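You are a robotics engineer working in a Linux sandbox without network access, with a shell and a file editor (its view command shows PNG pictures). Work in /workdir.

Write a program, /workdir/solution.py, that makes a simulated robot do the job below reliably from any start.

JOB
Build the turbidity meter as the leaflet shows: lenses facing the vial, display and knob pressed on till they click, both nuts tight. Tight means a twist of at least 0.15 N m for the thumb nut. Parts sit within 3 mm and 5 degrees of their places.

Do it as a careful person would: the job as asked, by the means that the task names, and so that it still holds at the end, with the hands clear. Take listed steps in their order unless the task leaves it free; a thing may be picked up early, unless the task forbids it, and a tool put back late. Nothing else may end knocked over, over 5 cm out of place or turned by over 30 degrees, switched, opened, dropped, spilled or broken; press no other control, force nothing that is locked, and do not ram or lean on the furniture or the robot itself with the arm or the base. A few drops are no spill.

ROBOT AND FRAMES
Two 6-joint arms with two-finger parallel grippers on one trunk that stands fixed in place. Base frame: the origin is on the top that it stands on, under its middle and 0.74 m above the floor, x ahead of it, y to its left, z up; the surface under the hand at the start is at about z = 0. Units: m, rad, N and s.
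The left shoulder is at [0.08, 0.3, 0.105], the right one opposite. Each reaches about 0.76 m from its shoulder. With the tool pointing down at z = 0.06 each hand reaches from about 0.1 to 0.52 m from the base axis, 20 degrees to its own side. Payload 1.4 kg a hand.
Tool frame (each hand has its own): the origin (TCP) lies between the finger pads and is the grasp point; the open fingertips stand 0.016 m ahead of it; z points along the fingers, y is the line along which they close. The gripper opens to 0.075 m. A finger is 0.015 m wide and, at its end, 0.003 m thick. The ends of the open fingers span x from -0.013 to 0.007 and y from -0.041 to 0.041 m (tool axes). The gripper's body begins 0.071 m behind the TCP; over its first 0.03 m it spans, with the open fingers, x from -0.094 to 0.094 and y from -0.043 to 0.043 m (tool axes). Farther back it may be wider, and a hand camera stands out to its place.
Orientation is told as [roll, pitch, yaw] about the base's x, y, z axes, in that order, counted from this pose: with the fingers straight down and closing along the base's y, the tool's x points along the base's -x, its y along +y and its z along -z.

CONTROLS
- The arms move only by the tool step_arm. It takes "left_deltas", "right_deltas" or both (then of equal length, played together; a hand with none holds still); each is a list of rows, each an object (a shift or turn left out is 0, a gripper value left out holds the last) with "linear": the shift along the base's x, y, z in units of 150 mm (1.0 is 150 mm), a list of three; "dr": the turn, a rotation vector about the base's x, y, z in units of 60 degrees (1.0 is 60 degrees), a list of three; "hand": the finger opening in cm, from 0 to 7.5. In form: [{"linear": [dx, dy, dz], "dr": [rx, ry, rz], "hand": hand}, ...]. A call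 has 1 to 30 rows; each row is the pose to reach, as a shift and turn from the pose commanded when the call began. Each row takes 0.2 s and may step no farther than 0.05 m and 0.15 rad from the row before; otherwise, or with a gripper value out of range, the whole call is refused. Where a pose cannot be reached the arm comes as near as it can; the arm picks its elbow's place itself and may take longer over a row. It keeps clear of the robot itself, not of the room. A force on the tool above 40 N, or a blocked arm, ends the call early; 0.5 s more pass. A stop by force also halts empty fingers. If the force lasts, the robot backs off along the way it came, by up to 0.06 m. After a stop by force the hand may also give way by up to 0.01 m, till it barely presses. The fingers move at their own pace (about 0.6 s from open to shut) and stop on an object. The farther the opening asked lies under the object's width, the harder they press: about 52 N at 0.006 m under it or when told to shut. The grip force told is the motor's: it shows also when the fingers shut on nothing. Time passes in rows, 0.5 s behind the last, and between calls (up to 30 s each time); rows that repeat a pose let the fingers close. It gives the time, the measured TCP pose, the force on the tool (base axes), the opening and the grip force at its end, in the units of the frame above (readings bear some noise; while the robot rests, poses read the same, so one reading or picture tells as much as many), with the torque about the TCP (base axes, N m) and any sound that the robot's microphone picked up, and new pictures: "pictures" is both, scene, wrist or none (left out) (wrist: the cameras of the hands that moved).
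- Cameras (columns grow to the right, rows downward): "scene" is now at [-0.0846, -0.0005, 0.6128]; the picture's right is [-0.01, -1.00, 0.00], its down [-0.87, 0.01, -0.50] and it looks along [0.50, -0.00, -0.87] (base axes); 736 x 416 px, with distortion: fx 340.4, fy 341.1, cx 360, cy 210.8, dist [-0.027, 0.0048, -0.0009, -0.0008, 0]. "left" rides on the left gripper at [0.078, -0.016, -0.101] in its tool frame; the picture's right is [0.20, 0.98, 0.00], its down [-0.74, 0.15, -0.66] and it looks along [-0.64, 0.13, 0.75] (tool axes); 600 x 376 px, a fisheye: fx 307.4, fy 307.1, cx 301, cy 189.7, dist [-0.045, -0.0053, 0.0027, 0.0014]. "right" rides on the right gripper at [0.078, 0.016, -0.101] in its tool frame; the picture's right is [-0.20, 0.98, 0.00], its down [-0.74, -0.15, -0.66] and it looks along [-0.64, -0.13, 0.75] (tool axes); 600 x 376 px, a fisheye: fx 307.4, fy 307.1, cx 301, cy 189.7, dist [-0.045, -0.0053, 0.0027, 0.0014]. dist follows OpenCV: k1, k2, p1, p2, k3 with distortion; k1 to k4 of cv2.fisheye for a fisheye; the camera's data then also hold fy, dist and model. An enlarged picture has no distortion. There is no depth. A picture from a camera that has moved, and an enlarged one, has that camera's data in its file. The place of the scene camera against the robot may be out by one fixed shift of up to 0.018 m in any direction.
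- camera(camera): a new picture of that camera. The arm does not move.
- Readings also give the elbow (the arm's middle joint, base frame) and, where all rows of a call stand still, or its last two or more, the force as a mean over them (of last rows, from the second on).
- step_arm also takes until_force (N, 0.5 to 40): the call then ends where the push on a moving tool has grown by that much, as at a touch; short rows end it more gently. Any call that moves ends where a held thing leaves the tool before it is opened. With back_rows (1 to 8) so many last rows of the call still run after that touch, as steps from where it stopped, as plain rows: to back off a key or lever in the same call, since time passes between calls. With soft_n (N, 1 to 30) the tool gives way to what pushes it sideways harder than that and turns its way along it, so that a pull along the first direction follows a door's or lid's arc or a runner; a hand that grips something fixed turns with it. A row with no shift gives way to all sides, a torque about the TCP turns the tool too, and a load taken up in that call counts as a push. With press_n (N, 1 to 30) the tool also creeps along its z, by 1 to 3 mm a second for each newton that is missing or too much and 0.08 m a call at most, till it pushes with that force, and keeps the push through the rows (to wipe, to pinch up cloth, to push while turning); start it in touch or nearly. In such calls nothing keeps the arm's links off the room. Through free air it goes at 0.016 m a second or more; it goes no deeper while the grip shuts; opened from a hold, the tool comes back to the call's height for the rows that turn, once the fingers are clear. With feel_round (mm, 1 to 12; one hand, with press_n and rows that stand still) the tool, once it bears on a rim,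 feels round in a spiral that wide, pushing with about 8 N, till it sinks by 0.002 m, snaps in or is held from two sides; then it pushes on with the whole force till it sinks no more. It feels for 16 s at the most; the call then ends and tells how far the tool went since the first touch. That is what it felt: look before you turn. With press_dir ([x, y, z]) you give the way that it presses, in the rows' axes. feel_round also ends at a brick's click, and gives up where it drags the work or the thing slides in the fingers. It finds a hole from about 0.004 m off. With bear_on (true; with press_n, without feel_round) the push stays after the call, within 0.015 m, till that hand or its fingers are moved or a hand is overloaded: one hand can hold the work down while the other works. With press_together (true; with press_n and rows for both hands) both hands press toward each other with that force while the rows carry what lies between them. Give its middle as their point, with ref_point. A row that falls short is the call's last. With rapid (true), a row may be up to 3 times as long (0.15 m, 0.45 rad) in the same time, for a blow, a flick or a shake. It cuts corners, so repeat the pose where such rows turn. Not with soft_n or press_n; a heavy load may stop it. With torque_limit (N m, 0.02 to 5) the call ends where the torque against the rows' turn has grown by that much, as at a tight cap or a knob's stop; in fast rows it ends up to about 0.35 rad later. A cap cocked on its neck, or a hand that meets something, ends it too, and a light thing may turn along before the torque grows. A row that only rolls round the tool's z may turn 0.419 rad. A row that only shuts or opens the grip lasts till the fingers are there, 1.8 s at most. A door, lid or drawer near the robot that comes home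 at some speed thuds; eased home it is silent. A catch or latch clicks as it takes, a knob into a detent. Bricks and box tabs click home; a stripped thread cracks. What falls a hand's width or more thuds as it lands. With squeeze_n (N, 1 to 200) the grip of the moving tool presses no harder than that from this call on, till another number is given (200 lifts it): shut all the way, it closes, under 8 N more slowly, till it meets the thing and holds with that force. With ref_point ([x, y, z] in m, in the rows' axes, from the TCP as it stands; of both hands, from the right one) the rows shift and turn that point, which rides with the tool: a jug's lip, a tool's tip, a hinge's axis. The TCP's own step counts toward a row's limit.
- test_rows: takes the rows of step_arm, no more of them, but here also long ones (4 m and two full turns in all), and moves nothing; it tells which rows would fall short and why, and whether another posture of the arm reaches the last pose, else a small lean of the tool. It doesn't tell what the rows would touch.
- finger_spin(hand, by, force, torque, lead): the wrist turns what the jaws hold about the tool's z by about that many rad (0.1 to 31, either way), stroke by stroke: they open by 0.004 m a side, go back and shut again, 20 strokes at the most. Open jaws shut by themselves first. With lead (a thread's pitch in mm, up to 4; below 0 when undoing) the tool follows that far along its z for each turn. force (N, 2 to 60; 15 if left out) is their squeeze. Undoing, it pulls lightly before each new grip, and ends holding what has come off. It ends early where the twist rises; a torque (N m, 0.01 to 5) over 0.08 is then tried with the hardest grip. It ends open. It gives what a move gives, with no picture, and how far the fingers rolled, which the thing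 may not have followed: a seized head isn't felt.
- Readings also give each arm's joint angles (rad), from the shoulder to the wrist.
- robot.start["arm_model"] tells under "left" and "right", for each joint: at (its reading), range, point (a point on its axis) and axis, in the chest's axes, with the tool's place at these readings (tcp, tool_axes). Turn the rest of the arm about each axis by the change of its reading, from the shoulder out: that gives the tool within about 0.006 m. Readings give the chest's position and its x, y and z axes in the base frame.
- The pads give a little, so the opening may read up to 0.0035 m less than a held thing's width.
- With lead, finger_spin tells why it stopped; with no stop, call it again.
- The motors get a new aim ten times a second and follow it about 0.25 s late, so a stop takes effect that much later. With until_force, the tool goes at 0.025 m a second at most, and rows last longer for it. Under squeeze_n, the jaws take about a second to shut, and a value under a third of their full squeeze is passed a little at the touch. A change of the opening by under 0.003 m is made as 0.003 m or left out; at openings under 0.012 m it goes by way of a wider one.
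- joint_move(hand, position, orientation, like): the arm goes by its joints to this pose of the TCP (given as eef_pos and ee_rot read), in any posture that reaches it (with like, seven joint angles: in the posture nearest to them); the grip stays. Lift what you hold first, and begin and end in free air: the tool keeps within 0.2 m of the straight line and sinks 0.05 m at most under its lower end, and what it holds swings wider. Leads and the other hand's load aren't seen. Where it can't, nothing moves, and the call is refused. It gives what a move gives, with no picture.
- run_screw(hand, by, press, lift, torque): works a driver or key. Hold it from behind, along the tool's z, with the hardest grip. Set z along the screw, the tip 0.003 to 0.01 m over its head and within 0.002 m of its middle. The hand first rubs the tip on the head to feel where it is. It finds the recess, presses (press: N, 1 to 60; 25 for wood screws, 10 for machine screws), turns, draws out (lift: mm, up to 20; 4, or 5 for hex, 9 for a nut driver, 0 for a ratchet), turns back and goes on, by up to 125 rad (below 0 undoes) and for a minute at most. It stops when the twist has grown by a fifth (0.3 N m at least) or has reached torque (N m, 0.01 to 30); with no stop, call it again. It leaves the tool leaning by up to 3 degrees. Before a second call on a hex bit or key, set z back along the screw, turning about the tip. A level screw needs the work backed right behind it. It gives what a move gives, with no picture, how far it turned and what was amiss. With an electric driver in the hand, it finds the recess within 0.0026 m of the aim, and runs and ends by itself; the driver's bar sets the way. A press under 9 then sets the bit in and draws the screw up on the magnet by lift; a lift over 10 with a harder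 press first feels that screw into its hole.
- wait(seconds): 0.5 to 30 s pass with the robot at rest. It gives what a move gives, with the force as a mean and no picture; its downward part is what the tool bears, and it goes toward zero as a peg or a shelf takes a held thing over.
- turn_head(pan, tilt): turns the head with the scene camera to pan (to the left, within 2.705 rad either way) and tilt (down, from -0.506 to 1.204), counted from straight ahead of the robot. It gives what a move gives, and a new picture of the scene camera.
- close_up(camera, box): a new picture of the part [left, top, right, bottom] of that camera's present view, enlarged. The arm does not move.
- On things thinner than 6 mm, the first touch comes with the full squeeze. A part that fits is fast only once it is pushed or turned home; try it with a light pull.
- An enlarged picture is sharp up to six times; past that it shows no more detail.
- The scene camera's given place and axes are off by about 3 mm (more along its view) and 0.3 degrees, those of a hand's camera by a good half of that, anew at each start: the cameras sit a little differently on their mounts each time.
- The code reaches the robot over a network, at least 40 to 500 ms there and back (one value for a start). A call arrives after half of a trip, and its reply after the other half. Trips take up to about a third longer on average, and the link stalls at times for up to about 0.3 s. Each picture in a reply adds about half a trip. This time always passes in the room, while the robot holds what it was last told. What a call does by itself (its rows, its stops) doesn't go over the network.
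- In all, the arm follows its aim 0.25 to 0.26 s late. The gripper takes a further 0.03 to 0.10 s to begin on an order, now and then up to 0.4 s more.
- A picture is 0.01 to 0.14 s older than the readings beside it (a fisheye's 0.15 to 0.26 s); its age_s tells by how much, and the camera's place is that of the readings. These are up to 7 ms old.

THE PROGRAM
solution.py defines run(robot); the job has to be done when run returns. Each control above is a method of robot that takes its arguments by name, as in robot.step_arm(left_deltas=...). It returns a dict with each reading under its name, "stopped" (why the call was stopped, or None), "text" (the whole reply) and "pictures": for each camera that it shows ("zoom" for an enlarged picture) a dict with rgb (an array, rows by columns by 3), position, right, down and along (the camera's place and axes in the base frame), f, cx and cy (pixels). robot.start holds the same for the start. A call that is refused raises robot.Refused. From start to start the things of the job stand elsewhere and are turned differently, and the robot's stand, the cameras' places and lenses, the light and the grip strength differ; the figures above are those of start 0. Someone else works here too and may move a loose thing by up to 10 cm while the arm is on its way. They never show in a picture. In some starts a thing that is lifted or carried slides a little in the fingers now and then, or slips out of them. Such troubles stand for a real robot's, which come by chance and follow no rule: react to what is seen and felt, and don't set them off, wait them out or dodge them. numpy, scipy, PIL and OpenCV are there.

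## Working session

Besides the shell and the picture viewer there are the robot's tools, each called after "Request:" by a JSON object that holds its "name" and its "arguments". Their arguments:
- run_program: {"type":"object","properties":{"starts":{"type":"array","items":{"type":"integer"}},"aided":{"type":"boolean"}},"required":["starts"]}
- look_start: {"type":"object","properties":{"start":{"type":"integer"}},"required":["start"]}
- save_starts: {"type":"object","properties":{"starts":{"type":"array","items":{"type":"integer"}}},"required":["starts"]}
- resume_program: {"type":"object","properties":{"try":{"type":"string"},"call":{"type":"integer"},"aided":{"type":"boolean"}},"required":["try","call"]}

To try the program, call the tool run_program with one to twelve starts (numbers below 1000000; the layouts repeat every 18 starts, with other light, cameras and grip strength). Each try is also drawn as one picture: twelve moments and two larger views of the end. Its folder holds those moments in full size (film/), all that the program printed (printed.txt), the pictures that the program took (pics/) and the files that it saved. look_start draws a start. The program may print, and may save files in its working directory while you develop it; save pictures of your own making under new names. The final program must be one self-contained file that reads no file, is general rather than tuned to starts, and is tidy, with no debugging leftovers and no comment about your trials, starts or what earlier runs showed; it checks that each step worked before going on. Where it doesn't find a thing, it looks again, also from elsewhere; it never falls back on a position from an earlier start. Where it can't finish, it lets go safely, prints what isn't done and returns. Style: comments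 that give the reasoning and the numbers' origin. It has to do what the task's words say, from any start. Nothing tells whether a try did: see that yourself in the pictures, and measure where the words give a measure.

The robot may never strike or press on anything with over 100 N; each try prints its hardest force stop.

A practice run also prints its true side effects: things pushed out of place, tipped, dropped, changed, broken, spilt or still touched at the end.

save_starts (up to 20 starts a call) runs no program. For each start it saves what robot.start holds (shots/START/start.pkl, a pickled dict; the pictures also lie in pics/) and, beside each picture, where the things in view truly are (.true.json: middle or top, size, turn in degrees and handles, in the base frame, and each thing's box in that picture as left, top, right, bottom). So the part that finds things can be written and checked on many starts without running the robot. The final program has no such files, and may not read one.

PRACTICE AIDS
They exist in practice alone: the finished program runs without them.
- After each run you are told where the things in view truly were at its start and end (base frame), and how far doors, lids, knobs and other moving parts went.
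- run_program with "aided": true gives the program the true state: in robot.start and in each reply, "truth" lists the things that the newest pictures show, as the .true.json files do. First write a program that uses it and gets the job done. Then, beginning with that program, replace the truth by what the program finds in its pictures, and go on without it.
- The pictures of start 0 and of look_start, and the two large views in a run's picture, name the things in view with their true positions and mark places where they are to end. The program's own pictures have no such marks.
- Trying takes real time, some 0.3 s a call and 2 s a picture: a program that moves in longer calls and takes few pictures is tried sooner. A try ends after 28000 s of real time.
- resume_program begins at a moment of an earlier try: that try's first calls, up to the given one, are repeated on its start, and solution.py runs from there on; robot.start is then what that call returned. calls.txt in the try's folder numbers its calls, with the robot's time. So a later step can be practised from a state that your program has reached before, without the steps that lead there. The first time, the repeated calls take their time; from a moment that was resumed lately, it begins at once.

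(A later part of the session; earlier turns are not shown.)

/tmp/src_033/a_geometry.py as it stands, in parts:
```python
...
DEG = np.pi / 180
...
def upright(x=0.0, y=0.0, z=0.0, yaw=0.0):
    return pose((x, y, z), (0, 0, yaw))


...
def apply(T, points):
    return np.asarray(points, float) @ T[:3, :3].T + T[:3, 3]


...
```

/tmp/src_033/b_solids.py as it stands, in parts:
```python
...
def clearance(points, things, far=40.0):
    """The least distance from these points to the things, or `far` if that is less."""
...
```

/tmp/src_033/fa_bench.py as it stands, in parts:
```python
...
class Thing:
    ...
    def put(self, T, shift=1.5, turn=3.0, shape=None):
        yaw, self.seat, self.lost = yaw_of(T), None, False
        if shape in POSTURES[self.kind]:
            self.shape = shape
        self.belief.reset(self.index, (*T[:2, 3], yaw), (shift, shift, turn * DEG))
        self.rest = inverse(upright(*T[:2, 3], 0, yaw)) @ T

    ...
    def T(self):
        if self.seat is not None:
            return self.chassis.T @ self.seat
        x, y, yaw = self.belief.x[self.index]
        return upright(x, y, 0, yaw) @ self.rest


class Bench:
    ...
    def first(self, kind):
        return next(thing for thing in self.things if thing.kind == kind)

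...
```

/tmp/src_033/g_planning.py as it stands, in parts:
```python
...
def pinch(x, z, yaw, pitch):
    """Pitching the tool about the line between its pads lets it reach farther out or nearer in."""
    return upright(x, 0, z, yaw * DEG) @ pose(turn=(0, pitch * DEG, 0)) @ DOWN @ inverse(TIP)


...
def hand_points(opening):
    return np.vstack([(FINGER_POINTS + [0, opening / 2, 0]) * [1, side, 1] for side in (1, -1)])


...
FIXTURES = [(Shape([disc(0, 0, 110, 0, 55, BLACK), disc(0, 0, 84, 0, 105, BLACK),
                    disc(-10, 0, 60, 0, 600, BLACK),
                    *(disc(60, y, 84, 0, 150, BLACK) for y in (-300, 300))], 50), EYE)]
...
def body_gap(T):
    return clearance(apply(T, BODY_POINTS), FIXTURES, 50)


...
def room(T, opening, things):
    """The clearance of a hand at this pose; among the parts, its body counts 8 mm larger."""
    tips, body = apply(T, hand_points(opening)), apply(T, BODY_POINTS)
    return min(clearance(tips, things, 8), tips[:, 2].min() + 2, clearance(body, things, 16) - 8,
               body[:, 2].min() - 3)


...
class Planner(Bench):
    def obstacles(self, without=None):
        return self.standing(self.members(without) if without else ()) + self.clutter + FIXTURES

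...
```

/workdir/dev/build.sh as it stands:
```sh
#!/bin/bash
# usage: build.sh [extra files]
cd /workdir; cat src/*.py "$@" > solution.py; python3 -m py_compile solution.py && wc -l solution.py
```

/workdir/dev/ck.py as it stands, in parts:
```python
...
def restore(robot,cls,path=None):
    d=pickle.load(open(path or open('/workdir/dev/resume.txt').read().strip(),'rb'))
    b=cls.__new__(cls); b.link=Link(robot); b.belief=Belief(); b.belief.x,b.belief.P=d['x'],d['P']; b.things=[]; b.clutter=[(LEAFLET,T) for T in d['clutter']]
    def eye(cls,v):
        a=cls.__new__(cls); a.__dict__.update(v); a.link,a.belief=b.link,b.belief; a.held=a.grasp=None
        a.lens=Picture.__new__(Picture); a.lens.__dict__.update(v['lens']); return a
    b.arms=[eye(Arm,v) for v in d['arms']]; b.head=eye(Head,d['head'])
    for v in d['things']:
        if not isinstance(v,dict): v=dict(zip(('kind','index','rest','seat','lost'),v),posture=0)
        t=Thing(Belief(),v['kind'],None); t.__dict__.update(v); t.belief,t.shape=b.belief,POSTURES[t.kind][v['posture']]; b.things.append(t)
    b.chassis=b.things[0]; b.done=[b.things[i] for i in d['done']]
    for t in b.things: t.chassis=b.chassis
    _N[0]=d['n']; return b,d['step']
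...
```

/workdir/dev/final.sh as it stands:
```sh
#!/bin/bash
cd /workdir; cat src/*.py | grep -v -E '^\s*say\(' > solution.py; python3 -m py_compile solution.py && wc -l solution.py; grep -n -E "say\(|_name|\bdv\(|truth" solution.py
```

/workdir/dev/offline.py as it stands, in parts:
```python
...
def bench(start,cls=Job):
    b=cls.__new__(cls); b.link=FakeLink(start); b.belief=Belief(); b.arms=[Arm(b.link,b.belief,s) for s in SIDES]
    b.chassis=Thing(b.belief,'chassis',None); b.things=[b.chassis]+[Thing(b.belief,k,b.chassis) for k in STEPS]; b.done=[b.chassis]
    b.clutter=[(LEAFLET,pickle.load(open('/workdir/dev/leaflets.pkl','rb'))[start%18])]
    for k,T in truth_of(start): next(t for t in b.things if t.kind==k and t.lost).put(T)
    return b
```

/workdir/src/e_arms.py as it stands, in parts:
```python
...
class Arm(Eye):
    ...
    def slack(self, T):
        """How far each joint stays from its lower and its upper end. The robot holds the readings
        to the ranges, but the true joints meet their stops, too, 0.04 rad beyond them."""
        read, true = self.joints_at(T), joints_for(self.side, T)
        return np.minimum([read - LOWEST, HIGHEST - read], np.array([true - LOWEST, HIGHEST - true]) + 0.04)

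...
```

```bash
cd /workdir/dev; cat > mc2.py <<'EOF'
from offline import *
b=bench(4); th=b.first('block'); T=upright(59,237,0,164*DEG); th.put(T)
things=b.obstacles(th)+[(th.shape,T)]; res=[]
for arm in b.arms:
  for yaw,width in ((0,46),(90,58),(180,46),(270,58)):
    for x,y in ([(d,0) for d in (-22,-11,0,11,22)] if width==46 else [(0,d) for d in (-16,-8,0,8,16)]):
      for z in (7,11):
        for pitch in range(-70,71,4):
            G=T@upright(x,y)@pinch(0,z,yaw,pitch); sl=arm.slack(G).min()
            if sl>-0.05:
                r=room(G,width+8,things)
                if r>-3: res.append((round(min(r,8),1),round(body_gap(G)),round(sl,2),arm.side,yaw,x,y,z,pitch,round(clearance(apply(G,hand_points(width+8)),FIXTURES,30))))
res.sort(reverse=True); print(len(res)); [print(r) for r in res[:25]]
EOF
python3 mc2.py; grep -h "TEST" /workdir/runs/02[37]*/log.txt | cut -c1-260 | sed 's/[0-9]\+/N/g' | sort | uniq -c | sort -rn | head -5
```

```text
9
(np.float64(2.1), 10, np.float64(0.86), 'right', 270, 0, 8, 11, -46, 26)
(np.float64(2.1), 10, np.float64(0.86), 'right', 270, 0, 8, 7, -46, 26)
(np.float64(1.5), 10, np.float64(0.86), 'right', 270, 0, 16, 11, -42, 30)
(np.float64(1.5), 10, np.float64(0.86), 'right', 270, 0, 16, 7, -42, 30)
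(np.float64(1.2), 9, np.float64(0.85), 'right', 270, 0, 0, 11, -50, 19)
(np.float64(1.2), 9, np.float64(0.85), 'right', 270, 0, 0, 7, -50, 19)
(np.float64(-1.9), 6, np.float64(0.85), 'right', 270, 0, -8, 11, -54, 11)
(np.float64(-2.7), 5, np.float64(0.85), 'right', 270, 0, 16, 11, -46, 30)
(np.float64(-2.7), 5, np.float64(0.85), 'right', 270, 0, 16, 7, -46, 30)
     46    TEST right N right hand would fall short: row N (row N: the arm would meet the robot's body; short by N.N m and N.N rad; no clear posture reaches the last pose from here; it does with the tool turned by [-N.N
     45    TEST left N left hand would fall short: row N (row N: the arm would meet the robot's body; short by N.N m and N.N rad; no clear posture reaches the last pose from here)
     13    TEST right N right hand would fall short: row N, N (row N: the arm would meet the robot's body; short by N.N m and N.N rad; no clear posture reaches the last pose from here)
     11    TEST right N right hand would fall short: row N (row N: the arm would meet the robot's body; short by N.N m and N.N rad; no clear posture reaches the last pose from here)
      9    TEST left N left hand would fall short: row N (row N: the arm would meet the robot's body; short by N.N m and N.N rad; no clear posture reaches the last pose from here; it does with the tool turned by [-N.N
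```

```bash
cd /workdir; sed -i 's/b=cls.__new__(cls); b.link=Link(robot);/b=cls.__new__(cls); b.surveyed=True; b.link=Link(robot);/' dev/ck.py; dev/build.sh dev/tail.py dev/ck.py; cat dev/sum.sh
```

```text
2406 solution.py
#!/bin/bash
# one line per try, plus its troubles
for d in /workdir/runs/$1_start*; do f=$d/log.txt
echo "$(basename $d) $(grep END $f) dips: $(awk '/=====/{if(k)printf "%s:%d ",substr(k,1,4),n; k=$2;n=0} /DIP/{n++} END{print substr(k,1,4)":"n}' $f)"
grep -nE "TROUBLE|Traceback|Error|TEXT" $f | grep -vE "heard: snap$|torque grew" | cut -c1-${2:-150} | head -${3:-5}
done
```

Request:
{"name": "run_program", "arguments": {"starts": [45,46,47,48,41,58], "aided": true}}

```text
start 45: the program ran to its end; ended at 1624 s after 799 calls; force stops 0; side effects: none; picture: runs/035_start45/film.png
truly, at the start (base frame, m): meter chassis middle [0.157, 0.082, 0.032], turned -175.0 degrees; optics block middle [0.229, 0.311, 0.01], turned 65.0 degrees; lamp card middle [0.235, 0.235, 0.017], turned -47.0 degrees; beam sensor card middle [0.311, 0.188, 0.017], turned -101.0 degrees; scatter sensor card middle [0.243, 0.197, 0.017], turned -78.0 degrees; main board middle [0.318, 0.111, 0.025], turned -92.0 degrees; battery pack middle [0.413, -0.309, 0.011], turned -159.0 degrees; meter cover middle [0.357, -0.061, 0.023], turned -93.0 degrees; measuring vial middle [0.395, 0.145, 0.031], turned 89.0 degrees; light hood middle [0.421, 0.244, 0.017], turned 125.0 degrees; display module middle [0.213, -0.096, 0.007], turned -28.0 degrees; thumb nut middle [0.411, -0.213, 0.009], turned -91.0 degrees; thumb nut middle [0.523, -0.195, 0.009], turned -151.0 degrees; reading knob middle [0.247, 0.015, 0.009], turned 97.0 degrees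; knurled rotor nut middle [0.37, -0.455, 0.007], turned 90.0 degrees; rotor plate middle [0.28, -0.47, 0.004], turned -95.0 degrees
truly, at the end (base frame, m): meter chassis middle [0.157, 0.082, 0.032], turned -175.0 degrees; main board middle [0.139, 0.081, 0.037], turned -175.0 degrees; meter cover middle [0.158, 0.082, 0.035], turned -175.0 degrees; light hood middle [0.205, 0.092, 0.068], turned -23.0 degrees; display module middle [0.149, 0.082, 0.04], turned -176.0 degrees; thumb nut middle [0.066, 0.075, 0.06], turned -64.0 degrees; thumb nut middle [0.247, 0.09, 0.06], turned 75.0 degrees; reading knob middle [0.12, 0.079, 0.061], turned 121.0 degrees; pump rotor middle [0.275, -0.56, 0.016], turned -84.0 degrees; rotor plate middle [0.28, -0.47, 0.004], turned -95.0 degrees
The meter is built.

start 46: the program ran to its end; ended at 1365 s after 892 calls; force stops 0; side effects: none; picture: runs/035_start46/film.png
truly, at the start (base frame, m): meter chassis middle [0.169, -0.074, 0.032], turned 3.0 degrees; optics block middle [0.117, 0.032, 0.01], turned 27.0 degrees; lamp card middle [0.233, 0.156, 0.017], turned -53.0 degrees; beam sensor card middle [0.335, 0.15, 0.017], turned -73.0 degrees; scatter sensor card middle [0.206, 0.213, 0.017], turned -89.0 degrees; main board middle [0.312, -0.214, 0.025], turned -29.0 degrees; battery pack middle [0.266, 0.21, 0.011], turned 102.0 degrees; meter cover middle [0.358, -0.02, 0.023], turned -99.0 degrees; measuring vial middle [0.412, 0.137, 0.031], turned 51.0 degrees; light hood middle [0.267, 0.102, 0.017], turned 115.0 degrees; display module middle [0.274, -0.289, 0.007], turned 154.0 degrees; thumb nut middle [0.211, -0.287, 0.009], turned 168.0 degrees; thumb nut middle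 [0.204, -0.368, 0.009], turned 52.0 degrees; reading knob middle [0.127, -0.257, 0.009], turned 72.0 degrees; knurled rotor nut middle [0.32, -0.505, 0.007], turned 90.0 degrees; meter leaflet middle [0.572, -0.084, 0.133], turned -91.0 degrees
truly, at the end (base frame, m): meter chassis middle [0.17, -0.075, 0.032], turned 4.0 degrees; main board middle [0.187, -0.074, 0.037], turned 3.0 degrees; meter cover middle [0.169, -0.075, 0.035], turned 4.0 degrees; measuring vial middle [0.122, -0.085, 0.046], turned -170.0 degrees; light hood middle [0.121, -0.084, 0.068], turned 176.0 degrees; display module middle [0.177, -0.075, 0.04], turned 3.0 degrees; thumb nut middle [0.26, -0.069, 0.06], turned -100.0 degrees; thumb nut middle [0.079, -0.081, 0.06], turned -85.0 degrees; reading knob middle [0.207, -0.073, 0.061], turned 117.0 degrees; pump rotor middle [0.225, -0.61, 0.016], turned -84.0 degrees; rotor plate middle [0.23, -0.52, 0.004], turned -95.0 degrees; nylon roller middle [0.31, -0.63, 0.009], turned -90.0 degrees; nylon roller middle [0.31, -0.57, 0.009], turned -90.0 degrees; knurled rotor nut middle [0.32, -0.505, 0.007], turned 90.0 degrees; nylon roller middle [0.37, -0.63, 0.009], turned -90.0 degrees; nylon roller middle [0.37, -0.57, 0.009], turned -90.0 degrees
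knob: the right arm was stopped on its way: out of reach
The meter is built.

start 47: the program ran to its end; ended at 1242 s after 697 calls; force stops 1, the hardest at 40 N; side effects: none; picture: runs/035_start47/film.png
truly, at the start (base frame, m): meter chassis middle [0.193, -0.039, 0.032], turned -155.0 degrees; optics block middle [0.09, 0.114, 0.01], turned 59.0 degrees; lamp card middle [0.255, 0.069, 0.017], turned -66.0 degrees; beam sensor card middle [0.354, 0.001, 0.017], turned -133.0 degrees; scatter sensor card middle [0.403, 0.104, 0.017], turned -82.0 degrees; main board middle [0.145, -0.213, 0.025], turned -69.0 degrees; battery pack middle [0.289, -0.163, 0.011], turned -1.0 degrees; meter cover middle [0.397, -0.178, 0.023], turned -92.0 degrees; measuring vial middle [0.293, 0.119, 0.031], turned -143.0 degrees; light hood middle [0.475, -0.156, 0.017], turned 161.0 degrees; display module middle [0.32, -0.282, 0.007], turned -15.0 degrees; thumb nut middle [0.462, -0.264, 0.009], turned -79.0 degrees; thumb nut middle [0.24, -0.229, 0.009], turned 90.0 degrees; reading knob middle [0.133, -0.5, 0.009], turned 51.0 degrees; meter leaflet middle [0.619, -0.15, 0.133], turned -90.0 degrees; knurled rotor nut middle [0.37, -0.655, 0.007], turned 90.0 degrees
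truly, at the end (base frame, m): meter chassis middle [0.193, -0.039, 0.032], turned -155.0 degrees; main board middle [0.177, -0.046, 0.037], turned -155.0 degrees; meter cover middle [0.193, -0.038, 0.035], turned -155.0 degrees; measuring vial middle [0.234, -0.012, 0.046], turned 138.0 degrees; light hood middle [0.234, -0.012, 0.068], turned 85.0 degrees; display module middle [0.186, -0.042, 0.04], turned -155.0 degrees; thumb nut middle [0.275, 0.0, 0.06], turned 69.0 degrees; thumb nut middle [0.111, -0.078, 0.06], turned -119.0 degrees; reading knob middle [0.159, -0.054, 0.061], turned 118.0 degrees; rotor plate middle [0.28, -0.67, 0.004], turned -95.0 degrees; pump rotor middle [0.275, -0.76, 0.016], turned -84.0 degrees; nylon roller middle [0.36, -0.72, 0.009], turned -90.0 degrees
The meter is built.

start 48: the program ran to its end; ended at 1272 s after 751 calls; force stops 0; side effects: none; picture: runs/035_start48/film.png
truly, at the start (base frame, m): meter chassis middle [0.238, 0.07, 0.032], turned 17.0 degrees; optics block middle [0.177, -0.053, 0.01], turned 169.0 degrees; lamp card middle [0.41, 0.003, 0.017], turned -113.0 degrees; beam sensor card middle [0.405, 0.108, 0.017], turned -107.0 degrees; scatter sensor card middle [0.287, 0.186, 0.017], turned -58.0 degrees; main board middle [0.214, -0.245, 0.025], turned 64.0 degrees; battery pack middle [0.266, -0.09, 0.011], turned -179.0 degrees; meter cover middle [0.378, -0.17, 0.023], turned -85.0 degrees; measuring vial middle [0.224, 0.209, 0.031], turned 8.0 degrees; light hood middle [0.286, 0.295, 0.017], turned 158.0 degrees; display module middle [0.272, -0.389, 0.007], turned 164.0 degrees; thumb nut middle [0.467, -0.261, 0.009], turned 15.0 degrees; thumb nut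 middle [0.518, -0.281, 0.009], turned -147.0 degrees; reading knob middle [0.075, -0.052, 0.009], turned -145.0 degrees; knurled rotor nut middle [0.37, -0.555, 0.007], turned 90.0 degrees; meter leaflet middle [0.568, 0.032, 0.133], turned -91.0 degrees
truly, at the end (base frame, m): meter chassis middle [0.238, 0.069, 0.032], turned 16.0 degrees; main board middle [0.255, 0.074, 0.037], turned 17.0 degrees; meter cover middle [0.238, 0.069, 0.035], turned 16.0 degrees; light hood middle [0.194, 0.049, 0.068], turned 57.0 degrees; display module middle [0.245, 0.071, 0.04], turned 16.0 degrees; thumb nut middle [0.15, 0.043, 0.06], turned 51.0 degrees; thumb nut middle [0.325, 0.095, 0.06], turned -134.0 degrees; reading knob middle [0.273, 0.079, 0.061], turned -47.0 degrees; pump rotor middle [0.275, -0.66, 0.016], turned -84.0 degrees; rotor plate middle [0.28, -0.57, 0.004], turned -95.0 degrees; nylon roller middle [0.36, -0.68, 0.009], turned -90.0 degrees
display: the display is not where it was
The meter is built.

start 41: the program ran to its end; ended at 1357 s after 826 calls; force stops 0; side effects: none; picture: runs/035_start41/film.png
truly, at the start (base frame, m): meter chassis middle [0.192, 0.017, 0.032], turned -169.0 degrees; optics block middle [0.188, 0.254, 0.01], turned 16.0 degrees; lamp card middle [0.378, 0.191, 0.017], turned -66.0 degrees; beam sensor card middle [0.44, 0.209, 0.017], turned -94.0 degrees; scatter sensor card middle [0.49, 0.191, 0.017], turned -70.0 degrees; main board middle [0.374, -0.236, 0.025], turned 177.0 degrees; battery pack middle [0.28, -0.338, 0.011], turned 142.0 degrees; meter cover middle [0.405, 0.05, 0.023], turned -90.0 degrees; measuring vial middle [0.144, 0.128, 0.031], turned -16.0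 degrees; light hood middle [0.31, 0.247, 0.017], turned 106.0 degrees; display module middle [0.306, 0.154, 0.007], turned 15.0 degrees; thumb nut middle [0.342, -0.041, 0.009], turned 52.0 degrees; thumb nut middle [0.392, -0.141, 0.009], turned 19.0 degrees; reading knob middle [0.481, -0.037, 0.009], turned 174.0 degrees; knurled rotor nut middle [0.37, -0.455, 0.007], turned 90.0 degrees; rotor plate middle [0.28, -0.47, 0.004], turned -95.0 degrees
truly, at the end (base frame, m): meter chassis middle [0.193, 0.016, 0.032], turned -169.0 degrees; meter cover middle [0.194, 0.015, 0.035], turned -169.0 degrees; light hood middle [0.239, 0.03, 0.068], turned 155.0 degrees; display module middle [0.185, 0.015, 0.04], turned -168.0 degrees; thumb nut middle [0.104, -0.002, 0.06], turned -51.0 degrees; thumb nut middle [0.282, 0.034, 0.06], turned 65.0 degrees; reading knob middle [0.156, 0.009, 0.061], turned 104.0 degrees; pump rotor middle [0.275, -0.56, 0.016], turned -84.0 degrees; rotor plate middle [0.28, -0.47, 0.004], turned -95.0 degrees; nylon roller middle [0.36, -0.58, 0.009], turned -90.0 degrees
The meter is built.

start 58: the program ran to its end; ended at 1315 s after 951 calls; force stops 0; side effects: none; picture: runs/035_start58/film.png
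truly, at the start (base frame, m): meter chassis middle [0.243, 0.356, 0.032], turned -105.0 degrees; optics block middle [0.125, 0.185, 0.01], turned 169.0 degrees; lamp card middle [0.406, 0.222, 0.017], turned -109.0 degrees; beam sensor card middle [0.367, 0.169, 0.017], turned -67.0 degrees; scatter sensor card middle [0.493, 0.272, 0.017], turned -48.0 degrees; main board middle [0.127, -0.014, 0.025], turned 0.0 degrees; battery pack middle [0.309, 0.145, 0.011], turned -8.0 degrees; meter cover middle [0.375, -0.024, 0.023], turned -93.0 degrees; measuring vial middle [0.209, 0.217, 0.031], turned -168.0 degrees; light hood middle [0.46, 0.165, 0.017], turned 102.0 degrees; display module middle [0.401, -0.166, 0.007], turned -73.0 degrees; thumb nut middle [0.263, 0.031, 0.009], turned -134.0 degrees; thumb nut middle [0.241, -0.21, 0.009], turned -151.0 degrees; reading knob middle [0.197, -0.108, 0.009], turned -144.0 degrees; knurled rotor nut middle [0.37, -0.455, 0.007], turned 90.0 degrees; rotor plate middle [0.28, -0.47, 0.004], turned -95.0 degrees
truly, at the end (base frame, m): meter chassis middle [0.243, 0.355, 0.032], turned -105.0 degrees; meter cover middle [0.243, 0.356, 0.035], turned -105.0 degrees; light hood middle [0.25, 0.404, 0.068], turned -90.0 degrees; display module middle [0.241, 0.348, 0.04], turned -105.0 degrees; thumb nut middle [0.267, 0.443, 0.06], turned 43.0 degrees; thumb nut middle [0.219, 0.267, 0.06], turned -36.0 degrees; reading knob middle [0.233, 0.319, 0.061], turned -9.0 degrees; pump rotor middle [0.275, -0.56, 0.016], turned -84.0 degrees; rotor plate middle [0.28, -0.47, 0.004], turned -95.0 degrees
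The meter is built.
```

```bash
cd /workdir; cp /tmp/solution_033.py solution.py; dev/sum.sh 035 330 6; echo; n=$(grep -n -E "above 40|force on the|stopped in row" runs/035_start47/log.txt | grep -v torque | head -1 | cut -d: -f1); sed -n "$((n-12)),$((n+6))p" runs/035_start47/log.txt | cut -c1-210
```

```text
035_start41 END () cpu 94 dips: bloc:2 lamp:2 beam:3 scat:0 scat:2 batt:3 boar:3 disp:2 cove:3 nut:2 nut:2 vial:3 knob:2 hood:1
035_start45 END () cpu 87 dips: bloc:2 lamp:2 beam:2 scat:2 batt:2 boar:2 disp:2 cove:3 nut:2 nut:2 vial:3 knob:2 hood:1
035_start46 END () cpu 146 dips: bloc:2 lamp:2 beam:2 scat:3 batt:2 boar:2 disp:2 cove:2 nut:2 nut:2 vial:3 knob:0 knob:0 knob:2 hood:1
838:      TEXT right hand out of reach, approached as far as the arm can: row 14 (row 14: the arm would meet the robot's body; short by 0.004 m and 0.07 rad)
842:TROUBLE the right arm was stopped on its way: out of reach
035_start47 END () cpu 94 dips: bloc:2 lamp:8 beam:3 scat:2 batt:3 boar:3 disp:0 disp:2 cove:2 nut:2 nut:2 vial:3 knob:2 hood:1
437:      TEXT stops so far: 1, the hardest at 40 N | stopped in row 11 (left hand): the force on the tool passed its limit at 40 N (the readings are from after the stop); the commanded pose is now the measured one
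440:      TEXT stops so far: 1, the hardest at 40 N
443:      TEXT stops so far: 1, the hardest at 40 N
447:      TEXT heard: snap | stops so far: 1, the hardest at 40 N
451:      TEXT stops so far: 1, the hardest at 40 N
453:      TEXT stops so far: 1, the hardest at 40 N
035_start48 END () cpu 98 dips: bloc:2 lamp:2 beam:2 scat:2 batt:2 boar:2 disp:0 disp:0 disp:11 cove:3 nut:2 nut:2 vial:3 knob:2 hood:1
424:TROUBLE the display is not where it was
035_start58 END () cpu 169 dips: bloc:2 lamp:2 beam:3 scat:0 scat:2 batt:3 boar:2 disp:0 disp:2 cove:1 nut:2 nut:0 nut:2 vial:3 knob:2 hood:1

   fit156 group q=0.47 n=278 d [-0.34  0.47 -0.01 -0.16  0.38 -0.16] sd [0.23 0.07 0.32 0.1  0.15 0.07] 0.4s
   fit157 board q=0.78 n=256 d [-0.23 -0.05 -0.25  0.01 -0.06  0.03] sd [0.15 0.05 0.26 0.08 0.09 0.14] 0.0s
   fit158 display q=0.95 n=260 d [-0.03 -0.01 -0.09  0.1  -0.13 -0.03] sd [0.25 0.1  0.35 0.36 0.28 0.21] 0.0s
   fit159 display q=0.95 n=260 d [ 0.04 -0.04 -0.19  0.14 -0.13 -0.02] sd [0.43 0.13 0.61 0.41 0.31 0.22] 0.2s
#305 t=465 step l n=2 [184.3 -45.4  68.8] F [-0.3 -0.7  0.3] Tz -0.02 w 29.1 51.1  
#306 t=466 step l n=2 [185.6 -45.5  69.3] F [-0.6 -0.7  0.7] Tz 0.04 w 29.1 51.5  
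   fit160 group q=0.76 n=294 d [ 0.35  0.04 -0.43  0.09 -0.04 -0.04] sd [0.2  0.06 0.27 0.09 0.13 0.06] 0.1s
   fit161 board q=0.77 n=217 d [ 0.04  0.04 -0.28 -0.01 -0.03  0.1 ] sd [0.15 0.05 0.25 0.08 0.09 0.14] 0.0s
   fit162 display q=0.93 n=260 d [ 0.03 -0.02 -0.04  0.03 -0.03  0.02] sd [0.26 0.1  0.35 0.36 0.29 0.21] 0.0s
   fit163 display q=0.94 n=260 d [ 0.09 -0.04 -0.13  0.04 -0.03  0.02] sd [0.43 0.13 0.61 0.42 0.32 0.22] 0.2s
#309 t=469 step l n=9 [181.6 -41.5  61.4] F [ 0.5 -0.1  5.7] Tz 0.0 w 29.1 51.3  
  DIP [ 0.96 -5.57  6.25  0.11 -0.22 -0.07] aim [ 0. -5.  0.] gate 6.3 beyond 8.5 F [0.5, -0.1, 5.7]
#310 t=472 step l n=14 [183.3 -46.2  62.2] F [-0.4  0.9  0.4] Tz 0.04 w 29.1 51.5  stopped in row 11 (left hand): the force on the tool passed its limit at 40 N (the readings are from after the stop); the comma
      TEXT stops so far: 1, the hardest at 40 N | stopped in row 11 (left hand): the force on the tool passed its limit at 40 N (the readings are from after the stop); the commanded pose is now the measured one
      KEYS {'stops so far': '1, the hardest at 40 N', 'stopped in row 11 (left hand)': 'the force on the tool passed its limit at 40 N (the readings are from after the stop); the commanded pose is now the measu
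#311 t=473 step l n=4 [183.3 -46.5  60.6] F [ 0.7 -0.5  5.2] Tz -0.01 w 29.1 51.5  
      TEXT stops so far: 1, the hardest at 40 N
    push [ 1.75 -0.31  5.47  0.22 -0.76 -0.06] [0.7, -0.5, 5.2]
#312 t=474 step l n=4 [182.8 -46.6  58.6] F [0.9 1.8 8.4] Tz -0.01 w 29.1 51.2  
```

```bash
cd /workdir; sed -n 441,450p runs/035_start47/log.txt | grep -v TEXT | cut -c1-140; echo; awk '/===== lamp/{p=1} /===== beam/{p=0} p' runs/035_start47/log.txt | grep -E "=====|DIP|SEATED" | cut -c1-140; echo; awk '/===== display/{p=1} /===== cover/{p=0} p' runs/035_start48/log.txt | grep -E "=====|DIP|SEATED|TRUTH|push" | cut -c1-140; echo; sed -n 826,843p runs/035_start46/log.txt | cut -c1-200
```

```text
    push [ 1.75 -0.31  5.47  0.22 -0.76 -0.06] [0.7, -0.5, 5.2]
#312 t=474 step l n=4 [182.8 -46.6  58.6] F [0.9 1.8 8.4] Tz -0.01 w 29.1 51.2  
    push [ 2.31 -0.33  3.46  0.68 -1.06 -0.05] [0.9, 1.8, 8.4]
  DIP [ 2.31 -0.33  3.46  0.68 -1.06 -0.05] aim [-0.96  0.57  0.07] gate 6.3 beyond 16.4 F [0.9, 1.8, 8.4]
#313 t=476 step l n=4 [182.7 -46.6  55.4] F [1.  1.1 9.8] Tz -0.01 w 29.1 50.9  
      KEYS {'heard': 'snap'}
    push [ 2.54 -0.21  0.25  1.37 -1.58 -0.08] [1.0, 1.1, 9.8]
#314 t=478 step l n=5 [184.8 -46.1  56. ] F [-1.3  2.3  1.5] Tz -0.02 w 29.1 50.6  

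===== lamp left width 20 pitch 0 cost 1.5 
  DIP [-0.75 -5.05 16.1   0.38  0.4   0.14] aim [ 0. -5.  0.] gate 16 beyond 8.6 F [-0.4, -1.3, 5.6]
  DIP [ 0.05  0.35 16.17  0.2   0.19  0.03] aim [ 0.75  0.05 -0.14] gate 16 beyond 9.4 F [0.7, -1.9, 6.8]
  DIP [ 0.16 -0.79 16.1   0.48  0.32  0.02] aim [ 0.72 -0.56 -0.16] gate 16 beyond 8.4 F [0.9, -1.0, 5.1]
  DIP [-0.16  0.24 16.22  0.24  0.32 -0.09] aim [ 0.23 -0.13 -0.17] gate 16 beyond 10.1 F [-0.5, -0.4, 7.3]
  DIP [-0.07  0.48 16.33  0.35  0.34  0.02] aim [ 1.08 -0.19 -0.12] gate 16 beyond 8.7 F [0.5, -0.6, 6.2]
  DIP [ 0.63 -0.2  16.35  0.29  0.35  0.02] aim [ 1.69 -0.48 -0.13] gate 16 beyond 8.8 F [-0.4, -1.0, 6.4]
  DIP [ 0.29 -0.26 16.37  0.28  0.35 -0.09] aim [ 0.39 -0.76 -0.15] gate 16 beyond 8.6 F [0.1, -0.5, 6.4]
  DIP [-1.9   0.09  0.51  0.15  0.55 -0.1 ] aim [-0.34 -0.85 -0.09] gate 16 beyond 7.3 F [0.2, -0.9, 4.5]
   SEATED lamp [-0.86  0.55  1.23  0.42 -0.04 -0.31] 0.9

===== display right width 30 pitch 0 cost 4.4 spot
===== display left width 30 pitch 0 cost 0.4 
===== display right width 30 pitch 0 cost 1.1 
  DIP [-1.46 -3.99  5.68  0.25 -0.19 -0.34] aim [ 0. -5.  0.] gate 6.3 beyond 7.8 F [1.6, 0.9, 5.7]
    push [-0.19  0.22  5.45  1.24 -0.63  0.12] [0.7, 1.2, 11.4]
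    push [-0.19  0.3   5.44  1.54 -0.88  0.06] [2.5, -0.9, 10.8]
    push [ 0.11  0.21  5.28  1.65 -0.78  0.06] [1.2, 0.2, 10.6]
    push [ 0.04  0.47  5.12  1.93 -0.57  0.05] [2.3, 0.7, 14.8]
  DIP [ 0.04  0.47  5.12  1.93 -0.57  0.05] aim [ 1.46 -1.01  0.34] gate 6.3 beyond 33.3 F [2.3, 0.7, 14.8]
  DIP [ 0.11 -0.94  5.63  1.41 -0.52  0.05] aim [ 1.43 -1.69  0.31] gate 6.3 beyond 28.2 F [1.8, 1.5, 12.3]
  DIP [-0.74 -0.51  5.75  1.25 -0.67  0.11] aim [ 1.17 -1.17  0.28] gate 6.3 beyond 28.3 F [2.1, 1.2, 12.5]
    push [ 0.7   0.36  5.78  1.79 -1.09  0.06] [0.5, -0.7, 11.8]
    push [ 0.53  0.5   5.69  1.79 -0.99  0.05] [2.0, -0.6, 13.6]
  DIP [ 0.53  0.5   5.69  1.79 -0.99  0.05] aim [ 1.89 -0.98  0.22] gate 6.3 beyond 33.3 F [2.0, -0.6, 13.6]
    push [ 0.99 -0.29  5.34  1.94 -0.62 -0.01] [1.7, 0.5, 13.4]
  DIP [ 0.99 -0.29  5.34  1.94 -0.62 -0.01] aim [ 1.5  -1.4   0.18] gate 6.3 beyond 32.3 F [1.7, 0.5, 13.4]
    push [-0.1  -0.87  5.63  1.97 -1.    0.05] [1.3, -0.1, 12.1]
  DIP [-0.1  -0.87  5.63  1.97 -1.    0.05] aim [ 0.91 -1.35  0.19] gate 6.3 beyond 32.2 F [1.3, -0.1, 12.1]
  DIP [-0.43  0.91  5.76  1.67 -0.8   0.04] aim [ 0.37 -0.55  0.16] gate 6.3 beyond 28.3 F [2.2, 1.7, 12.9]
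  DIP [-1.64 -4.39  6.06  0.53 -0.2  -0.26] aim [ 0. -5.  0.] gate 6.3 beyond 12.9 F [1.1, 0.3, 6.3]
    push [ 0.66  0.09  5.8   1.61 -0.71  0.02] [1.3, 1.6, 13.3]
  DIP [ 0.66  0.09  5.8   1.61 -0.71  0.02] aim [ 1.44 -0.61  0.26] gate 6.3 beyond 29.3 F [1.3, 1.6, 13.3]
  DIP [-1.05  0.56  3.47  1.5  -0.48  0.26] aim [ 0.72 -0.66  0.25] gate 6.3 beyond 25.8 F [1.8, 0.5, 11.2]
    push [-1.    1.01  0.03  1.81 -0.58  0.17] [1.2, 0.9, 14.0]
   SEATED display [-0.41 -0.03  1.26  0.11  0.43  0.15] 0.85
   TRUTH display [0.246, 0.072, 0.04] in chassis [ 8.2 -0.4 40. ] foot 33.0 yaw 0.0 tilt 1

#687 t=1162 step l n=24 [-26.4 682.4 218.9] F [0.4 0.1 0.5] Tz 0.0 w 31.0 0.1  
   TEST right 30 right hand would fall short: row 28, 29, 30 (row 28: the arm would meet the robot's body; short by 0.006 m and 0.052 rad; no clear posture reaches the last pose from here; it does wit
   TEST right 30 right hand would fall short: row 28 (row 28: the arm would meet the robot's body; short by 0.024 m and 0.262 rad; another posture of the arm reaches the last pose)
   TEST right 30 right hand would fall short: row 26, 27, 28, 29, 30 (row 26: the arm would meet the robot's body; short by 0.019 m and 0.052 rad; another posture of the arm reaches the last pose)
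   TEST right 30 right hand would fall short: row 30 (row 30: the arm would meet the robot's body; short by 0.029 m and 0.0 rad; no clear posture reaches the last pose from here; it does with the tool
   TEST right 30 right hand would fall short: row 29, 30 (row 29: the arm would meet the robot's body; short by 0.01 m and 0.0 rad; no clear posture reaches the last pose from here; it does with the t
   TEST right 30 right hand would fall short: row 25, 26, 27, 28, 29, 30 (row 25: the arm would meet the robot's body; short by 0.008 m and 0.017 rad; another posture of the arm reaches the last pose)
===== knob right width 19 pitch 36 cost 8.7 spot
   TEST right 30 right hand would fall short: row 27, 28, 29 (row 27: the arm would meet the robot's body; short by 0.007 m and 0.017 rad; another posture of the arm reaches the last pose)
   TEST right 30 right hand would fall short: row 27, 28 (row 27: the arm would meet the robot's body; short by 0.005 m and 0.017 rad; another posture of the arm reaches the last pose)
#739 t=1195 step r n=30 [ 222.3 -229.3  218.6] F [ 2.1 -0.5  1.9] Tz -0.05 w 31.0 0.0  
#740 t=1199 step r n=17 [ 132.8 -255.3  104. ] F [-1.  -0.6 -0.4] Tz 0.01 w 31.0 0.1  
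      TEXT right hand out of reach, approached as far as the arm can: row 14 (row 14: the arm would meet the robot's body; short by 0.004 m and 0.07 rad)
      KEYS {'right hand out of reach, approached as far as the arm can': "row 14 (row 14: the arm would meet the robot's body; short by 0.004 m and 0.07 rad)"}
#741 t=1206 step r n=30 [ 269.5 -529.   221.2] F [-1.7  1.8 -1.8] Tz -0.05 w 31.0 0.0  
#742 t=1209 step r n=14 [ -28.6 -680.8  219.6] F [-1.3 -3.4  2. ] Tz -0.02 w 31.0 0.2  
TROUBLE the right arm was stopped on its way: out of reach
   TEST right 30 right hand would fall short: row 29, 30 (row 29: the arm would meet the robot's body; short by 0.025 m and 0.017 rad; no clear posture reaches the last pose from here; it does with th
```

```bash
cd /workdir; for f in $(grep -l "TROUBLE.*left the tool" runs/*/log.txt); do echo "-- $f"; for n in $(grep -n "TEXT.*left the tool" $f | cut -d: -f1); do head -$n $f | grep "=====" | tail -1; head -$((n+1)) $f | grep -E "^#" | tail -3 | cut -c1-75; sed -n "${n}p" $f | cut -c1-150; tail -n +$n $f | grep -E "CONFIRM.*[0-9] $" | head -1; done; grep -m1 "CONFIRM chassis" $f; done 2>/dev/null | head -70; grep -l "left the tool" runs/*/printed.txt
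```

```text
-- runs/023_start4/log.txt
===== nut left width 24 pitch 0 cost 0.0 
#449 t=615 step l n=1 [263.   30.4  23.9] F [-0.7  0.8  0.4] Tz -0.03 w 22.
#450 t=616 step l n=2 [263.1  31.4  28.5] F [-0.3 -0.2 -0.3] Tz 0.02 w 22.7
#452 t=619 step l n=26 [300.2  77.1 101.4] F [ 0.8 -1.7  1.1] Tz -0.03 w 0.
      TEXT stopped in row 7 (left hand): the held thing left the tool; the commanded pose is now the measured one
  CONFIRM nut [311.03  24.4 ] 0 0.92 0.66 
  CONFIRM chassis [241.76 355.28] -105 0.78 0.62 
-- runs/027_start23/log.txt
===== board right width 14 pitch 0 cost 2.2 
#214 t=379 step r n=1 [ 380.9 -235.3   27.2] F [ 0.6 -0.5  1.3] Tz -0.02 w 
#215 t=380 step r n=2 [ 380.  -235.7   32.7] F [-0.7  0.4 -1.4] Tz -0.01 w 
#218 t=384 step r n=18 [286.4 -56.2  83.6] F [-2.7 -2.2 -0.2] Tz 0.03 w 0.0
      TEXT stopped in row 12 (right hand): the held thing left the tool; the commanded pose is now the measured one
  CONFIRM board [ 322.7  -102.82] -170 0.94 0.72 
  CONFIRM chassis [197.72  23.34] -169 0.91 0.82 
-- runs/027_start35/log.txt
===== cover right width 60 pitch 0 cost 1.4 
#306 t=500 step r n=1 [208.8 -99.9  29.1] F [1.3 0.2 0.6] Tz 0.06 w 59.4 53
#307 t=501 step r n=2 [ 206.2 -102.7   34.7] F [-0.4  1.2 -1.1] Tz 0.04 w 5
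#309 t=503 step r n=29 [211.6 -95.2 109.5] F [1.4 0.4 0. ] Tz 0.01 w 0.0 41
      TEXT stopped in row 5 (right hand): the held thing left the tool; the commanded pose is now the measured one
  CONFIRM cover [ 177. -105.] 110 0.85 0.81 
  CONFIRM chassis [293.67 -24.55] -83 0.92 0.8 
-- runs/030_start1/log.txt
===== scatter left width 20.0 pitch 0 cost 4.0 spot
#379 t=688 step l n=1 [279.7 303.7  20. ] F [-0.4  0.2  2. ] Tz -0.01 w 18.
#380 t=688 step l n=2 [279.  302.8  26. ] F [ 0.5 -0.1 -0.2] Tz 0.02 w 18.7
#381 t=691 step l n=13 [256.8 168.1  31.2] F [-2.2  1.  -0.2] Tz 0.0 w 0.0 
      TEXT stopped in row 11 (left hand): the held thing left the tool; the commanded pose is now the measured one
  CONFIRM scatter scene posture 2 [279.84 208.04] 116 1.92 
===== nut right width 24 pitch 0 cost 0.3 
#1266 t=1989 step r n=1 [ 356.5 -179.4   21.3] F [-0.2  0.3  0.8] Tz 0.02 w
#1267 t=1990 step r n=2 [ 354.4 -180.5   25.5] F [ 0.4  0.8 -1. ] Tz -0.03 
#1269 t=1992 step r n=18 [ 350.  -189.    90.1] F [0.8 0.8 0.2] Tz 0.01 w 0
      TEXT stopped in row 4 (right hand): the held thing left the tool; the commanded pose is now the measured one
  CONFIRM nut scene posture 0 [ 356.52 -180.48] -1 1.73 
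===== nut right width 24 pitch 10 cost 3.6 
#1337 t=2059 step r n=1 [ 353.4 -177.7   22.6] F [0.4 0.6 0.9] Tz 0.02 w 22
#1338 t=2060 step r n=2 [ 353.1 -177.7   28.3] F [ 1.4  0.4 -1.7] Tz 0.02 w
#1341 t=2062 step r n=24 [ 345.8 -166.    99.4] F [-0.4 -0.1  0.2] Tz 0.03 
      TEXT stopped in row 4 (right hand): the held thing left the tool; the commanded pose is now the measured one
  CONFIRM nut scene posture 0 [ 356.45 -181.55] 0 1.74 
===== nut right width 24 pitch 10 cost 3.6 
#1409 t=2129 step r n=1 [ 357.2 -181.3   25.3] F [1.3 0.1 1.9] Tz -0.04 w 2
#1410 t=2130 step r n=2 [ 354.1 -181.5   30.3] F [-0.4 -0.4 -0.9] Tz -0.02 
#1413 t=2132 step r n=21 [ 342.3 -146.8  105.1] F [ 1.9 -0.3 -1. ] Tz 0.02 
      TEXT stopped in row 5 (right hand): the held thing left the tool; the commanded pose is now the measured one
  CONFIRM nut right posture 0 [ 280.12 -559.47] 0 1.39 
  CONFIRM chassis scene posture 0 [181.76  53.44] -173 1.72 
-- runs/031_start16/log.txt
===== block left width 46 pitch 0 cost 2.9 
#72 t=132 step l n=1 [457.5 279.7  23.7] F [0.5 0.9 1.1] Tz -0.01 w 45.1 54
#73 t=132 step l n=2 [455.9 279.9  28.6] F [-0.3  0.8  0.1] Tz -0.01 w 45.1
#75 t=137 step l n=30 [386.  166.2 103.2] F [ 2.2 -1.1  1.1] Tz 0.0 w 0.0 4
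      TEXT stopped in row 20 (left hand): the held thing left the tool; the commanded pose is now the measured one
  CONFIRM block scene posture 0 [348.25 159.62] 31 1.86 
  CONFIRM chassis scene posture 0 [311.6   77.44] 13 1.78 
-- runs/031_start6/log.txt
===== cover left width 60 pitch 0 cost 1.4 
#616 t=992 step r n=1 [ 166.2 -248.2   22.4] F [ 0.4 -0.3  0.3] Tz 0.03 w 2
#617 t=993 step r n=2 [ 165.1 -249.5   30. ] F [ 0.3 -0.1 -1.1] Tz -0.02 w 
#619 t=996 step r n=24 [ 214.7 -240.5   80.2] F [-0.8 -0.9 -1. ] Tz 0.05 w 
      TEXT stopped in row 13 (right hand): the held thing left the tool; the commanded pose is now the measured one
  CONFIRM nut scene posture 2 [ 240.93 -277.07] -1 1.6 
===== nut right width 24 pitch 0 cost 0.2 
#812 t=1380 step r n=1 [ 236.3 -275.3   20.7] F [-0.5  0.1 -0.4] Tz 0.02 w 
#813 t=1381 step r n=2 [ 233.8 -275.9   27.3] F [ 0.   0.8 -0.9] Tz -0.02 w
#817 t=1385 step r n=14 [329.  -75.2 103.2] F [-2.3 -1.4 -0.8] Tz 0.03 w 0.
      TEXT heard: thud | stopped in row 13 (right hand): the held thing left the tool; the commanded pose is now the measured one
runs/023_start4/printed.txt
runs/027_start23/printed.txt
runs/027_start35/printed.txt
runs/030_start1/printed.txt
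runs/031_start16/printed.txt
runs/031_start6/printed.txt
runs/032_start6/printed.txt
```

```bash
cd /workdir; dev/final.sh; cmp solution.py /tmp/solution_033.py && echo same; grep -n -i -E "(#|\"\"\").*\b(trial|tries|tried|run[s ]|starts? [0-9]|earlier|debug|todo)" solution.py | cut -c1-150; grep -n -E "open\(|import |print\(" solution.py | cut -c1-120
```

```text
2301 solution.py
same
978:        """Run through these joint readings; returns why the arm stopped short, or None.
1168:        """Most parts look much the same after half a turn, so both ways are tried. The thing is left
1593:                # Each further place that is tried lowers the demands.
1643:    """All ways have been tried; only a change on the table can help."""
2127:        yaws = np.arange(126) * np.pi / 31.5  # two turns, so that a free way may run across zero
2169:        """Run a nut down in light strokes. When it stops, or should have, try it with the full grip."""
10:import itertools
11:import re
13:import cv2
14:import numpy as np
15:from scipy.ndimage import gaussian_filter
16:from scipy.spatial import ConvexHull
17:from scipy.spatial.transform import Rotation
2276:                print(f'{kind}: {trouble}')
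2289:            print(f'The hands are not clear: {trouble}')
2298:        print(f'Stopped: {trouble}')
2301:    print(f'Not built in: {", ".join(left)}.' if left else 'The meter is built.')
```

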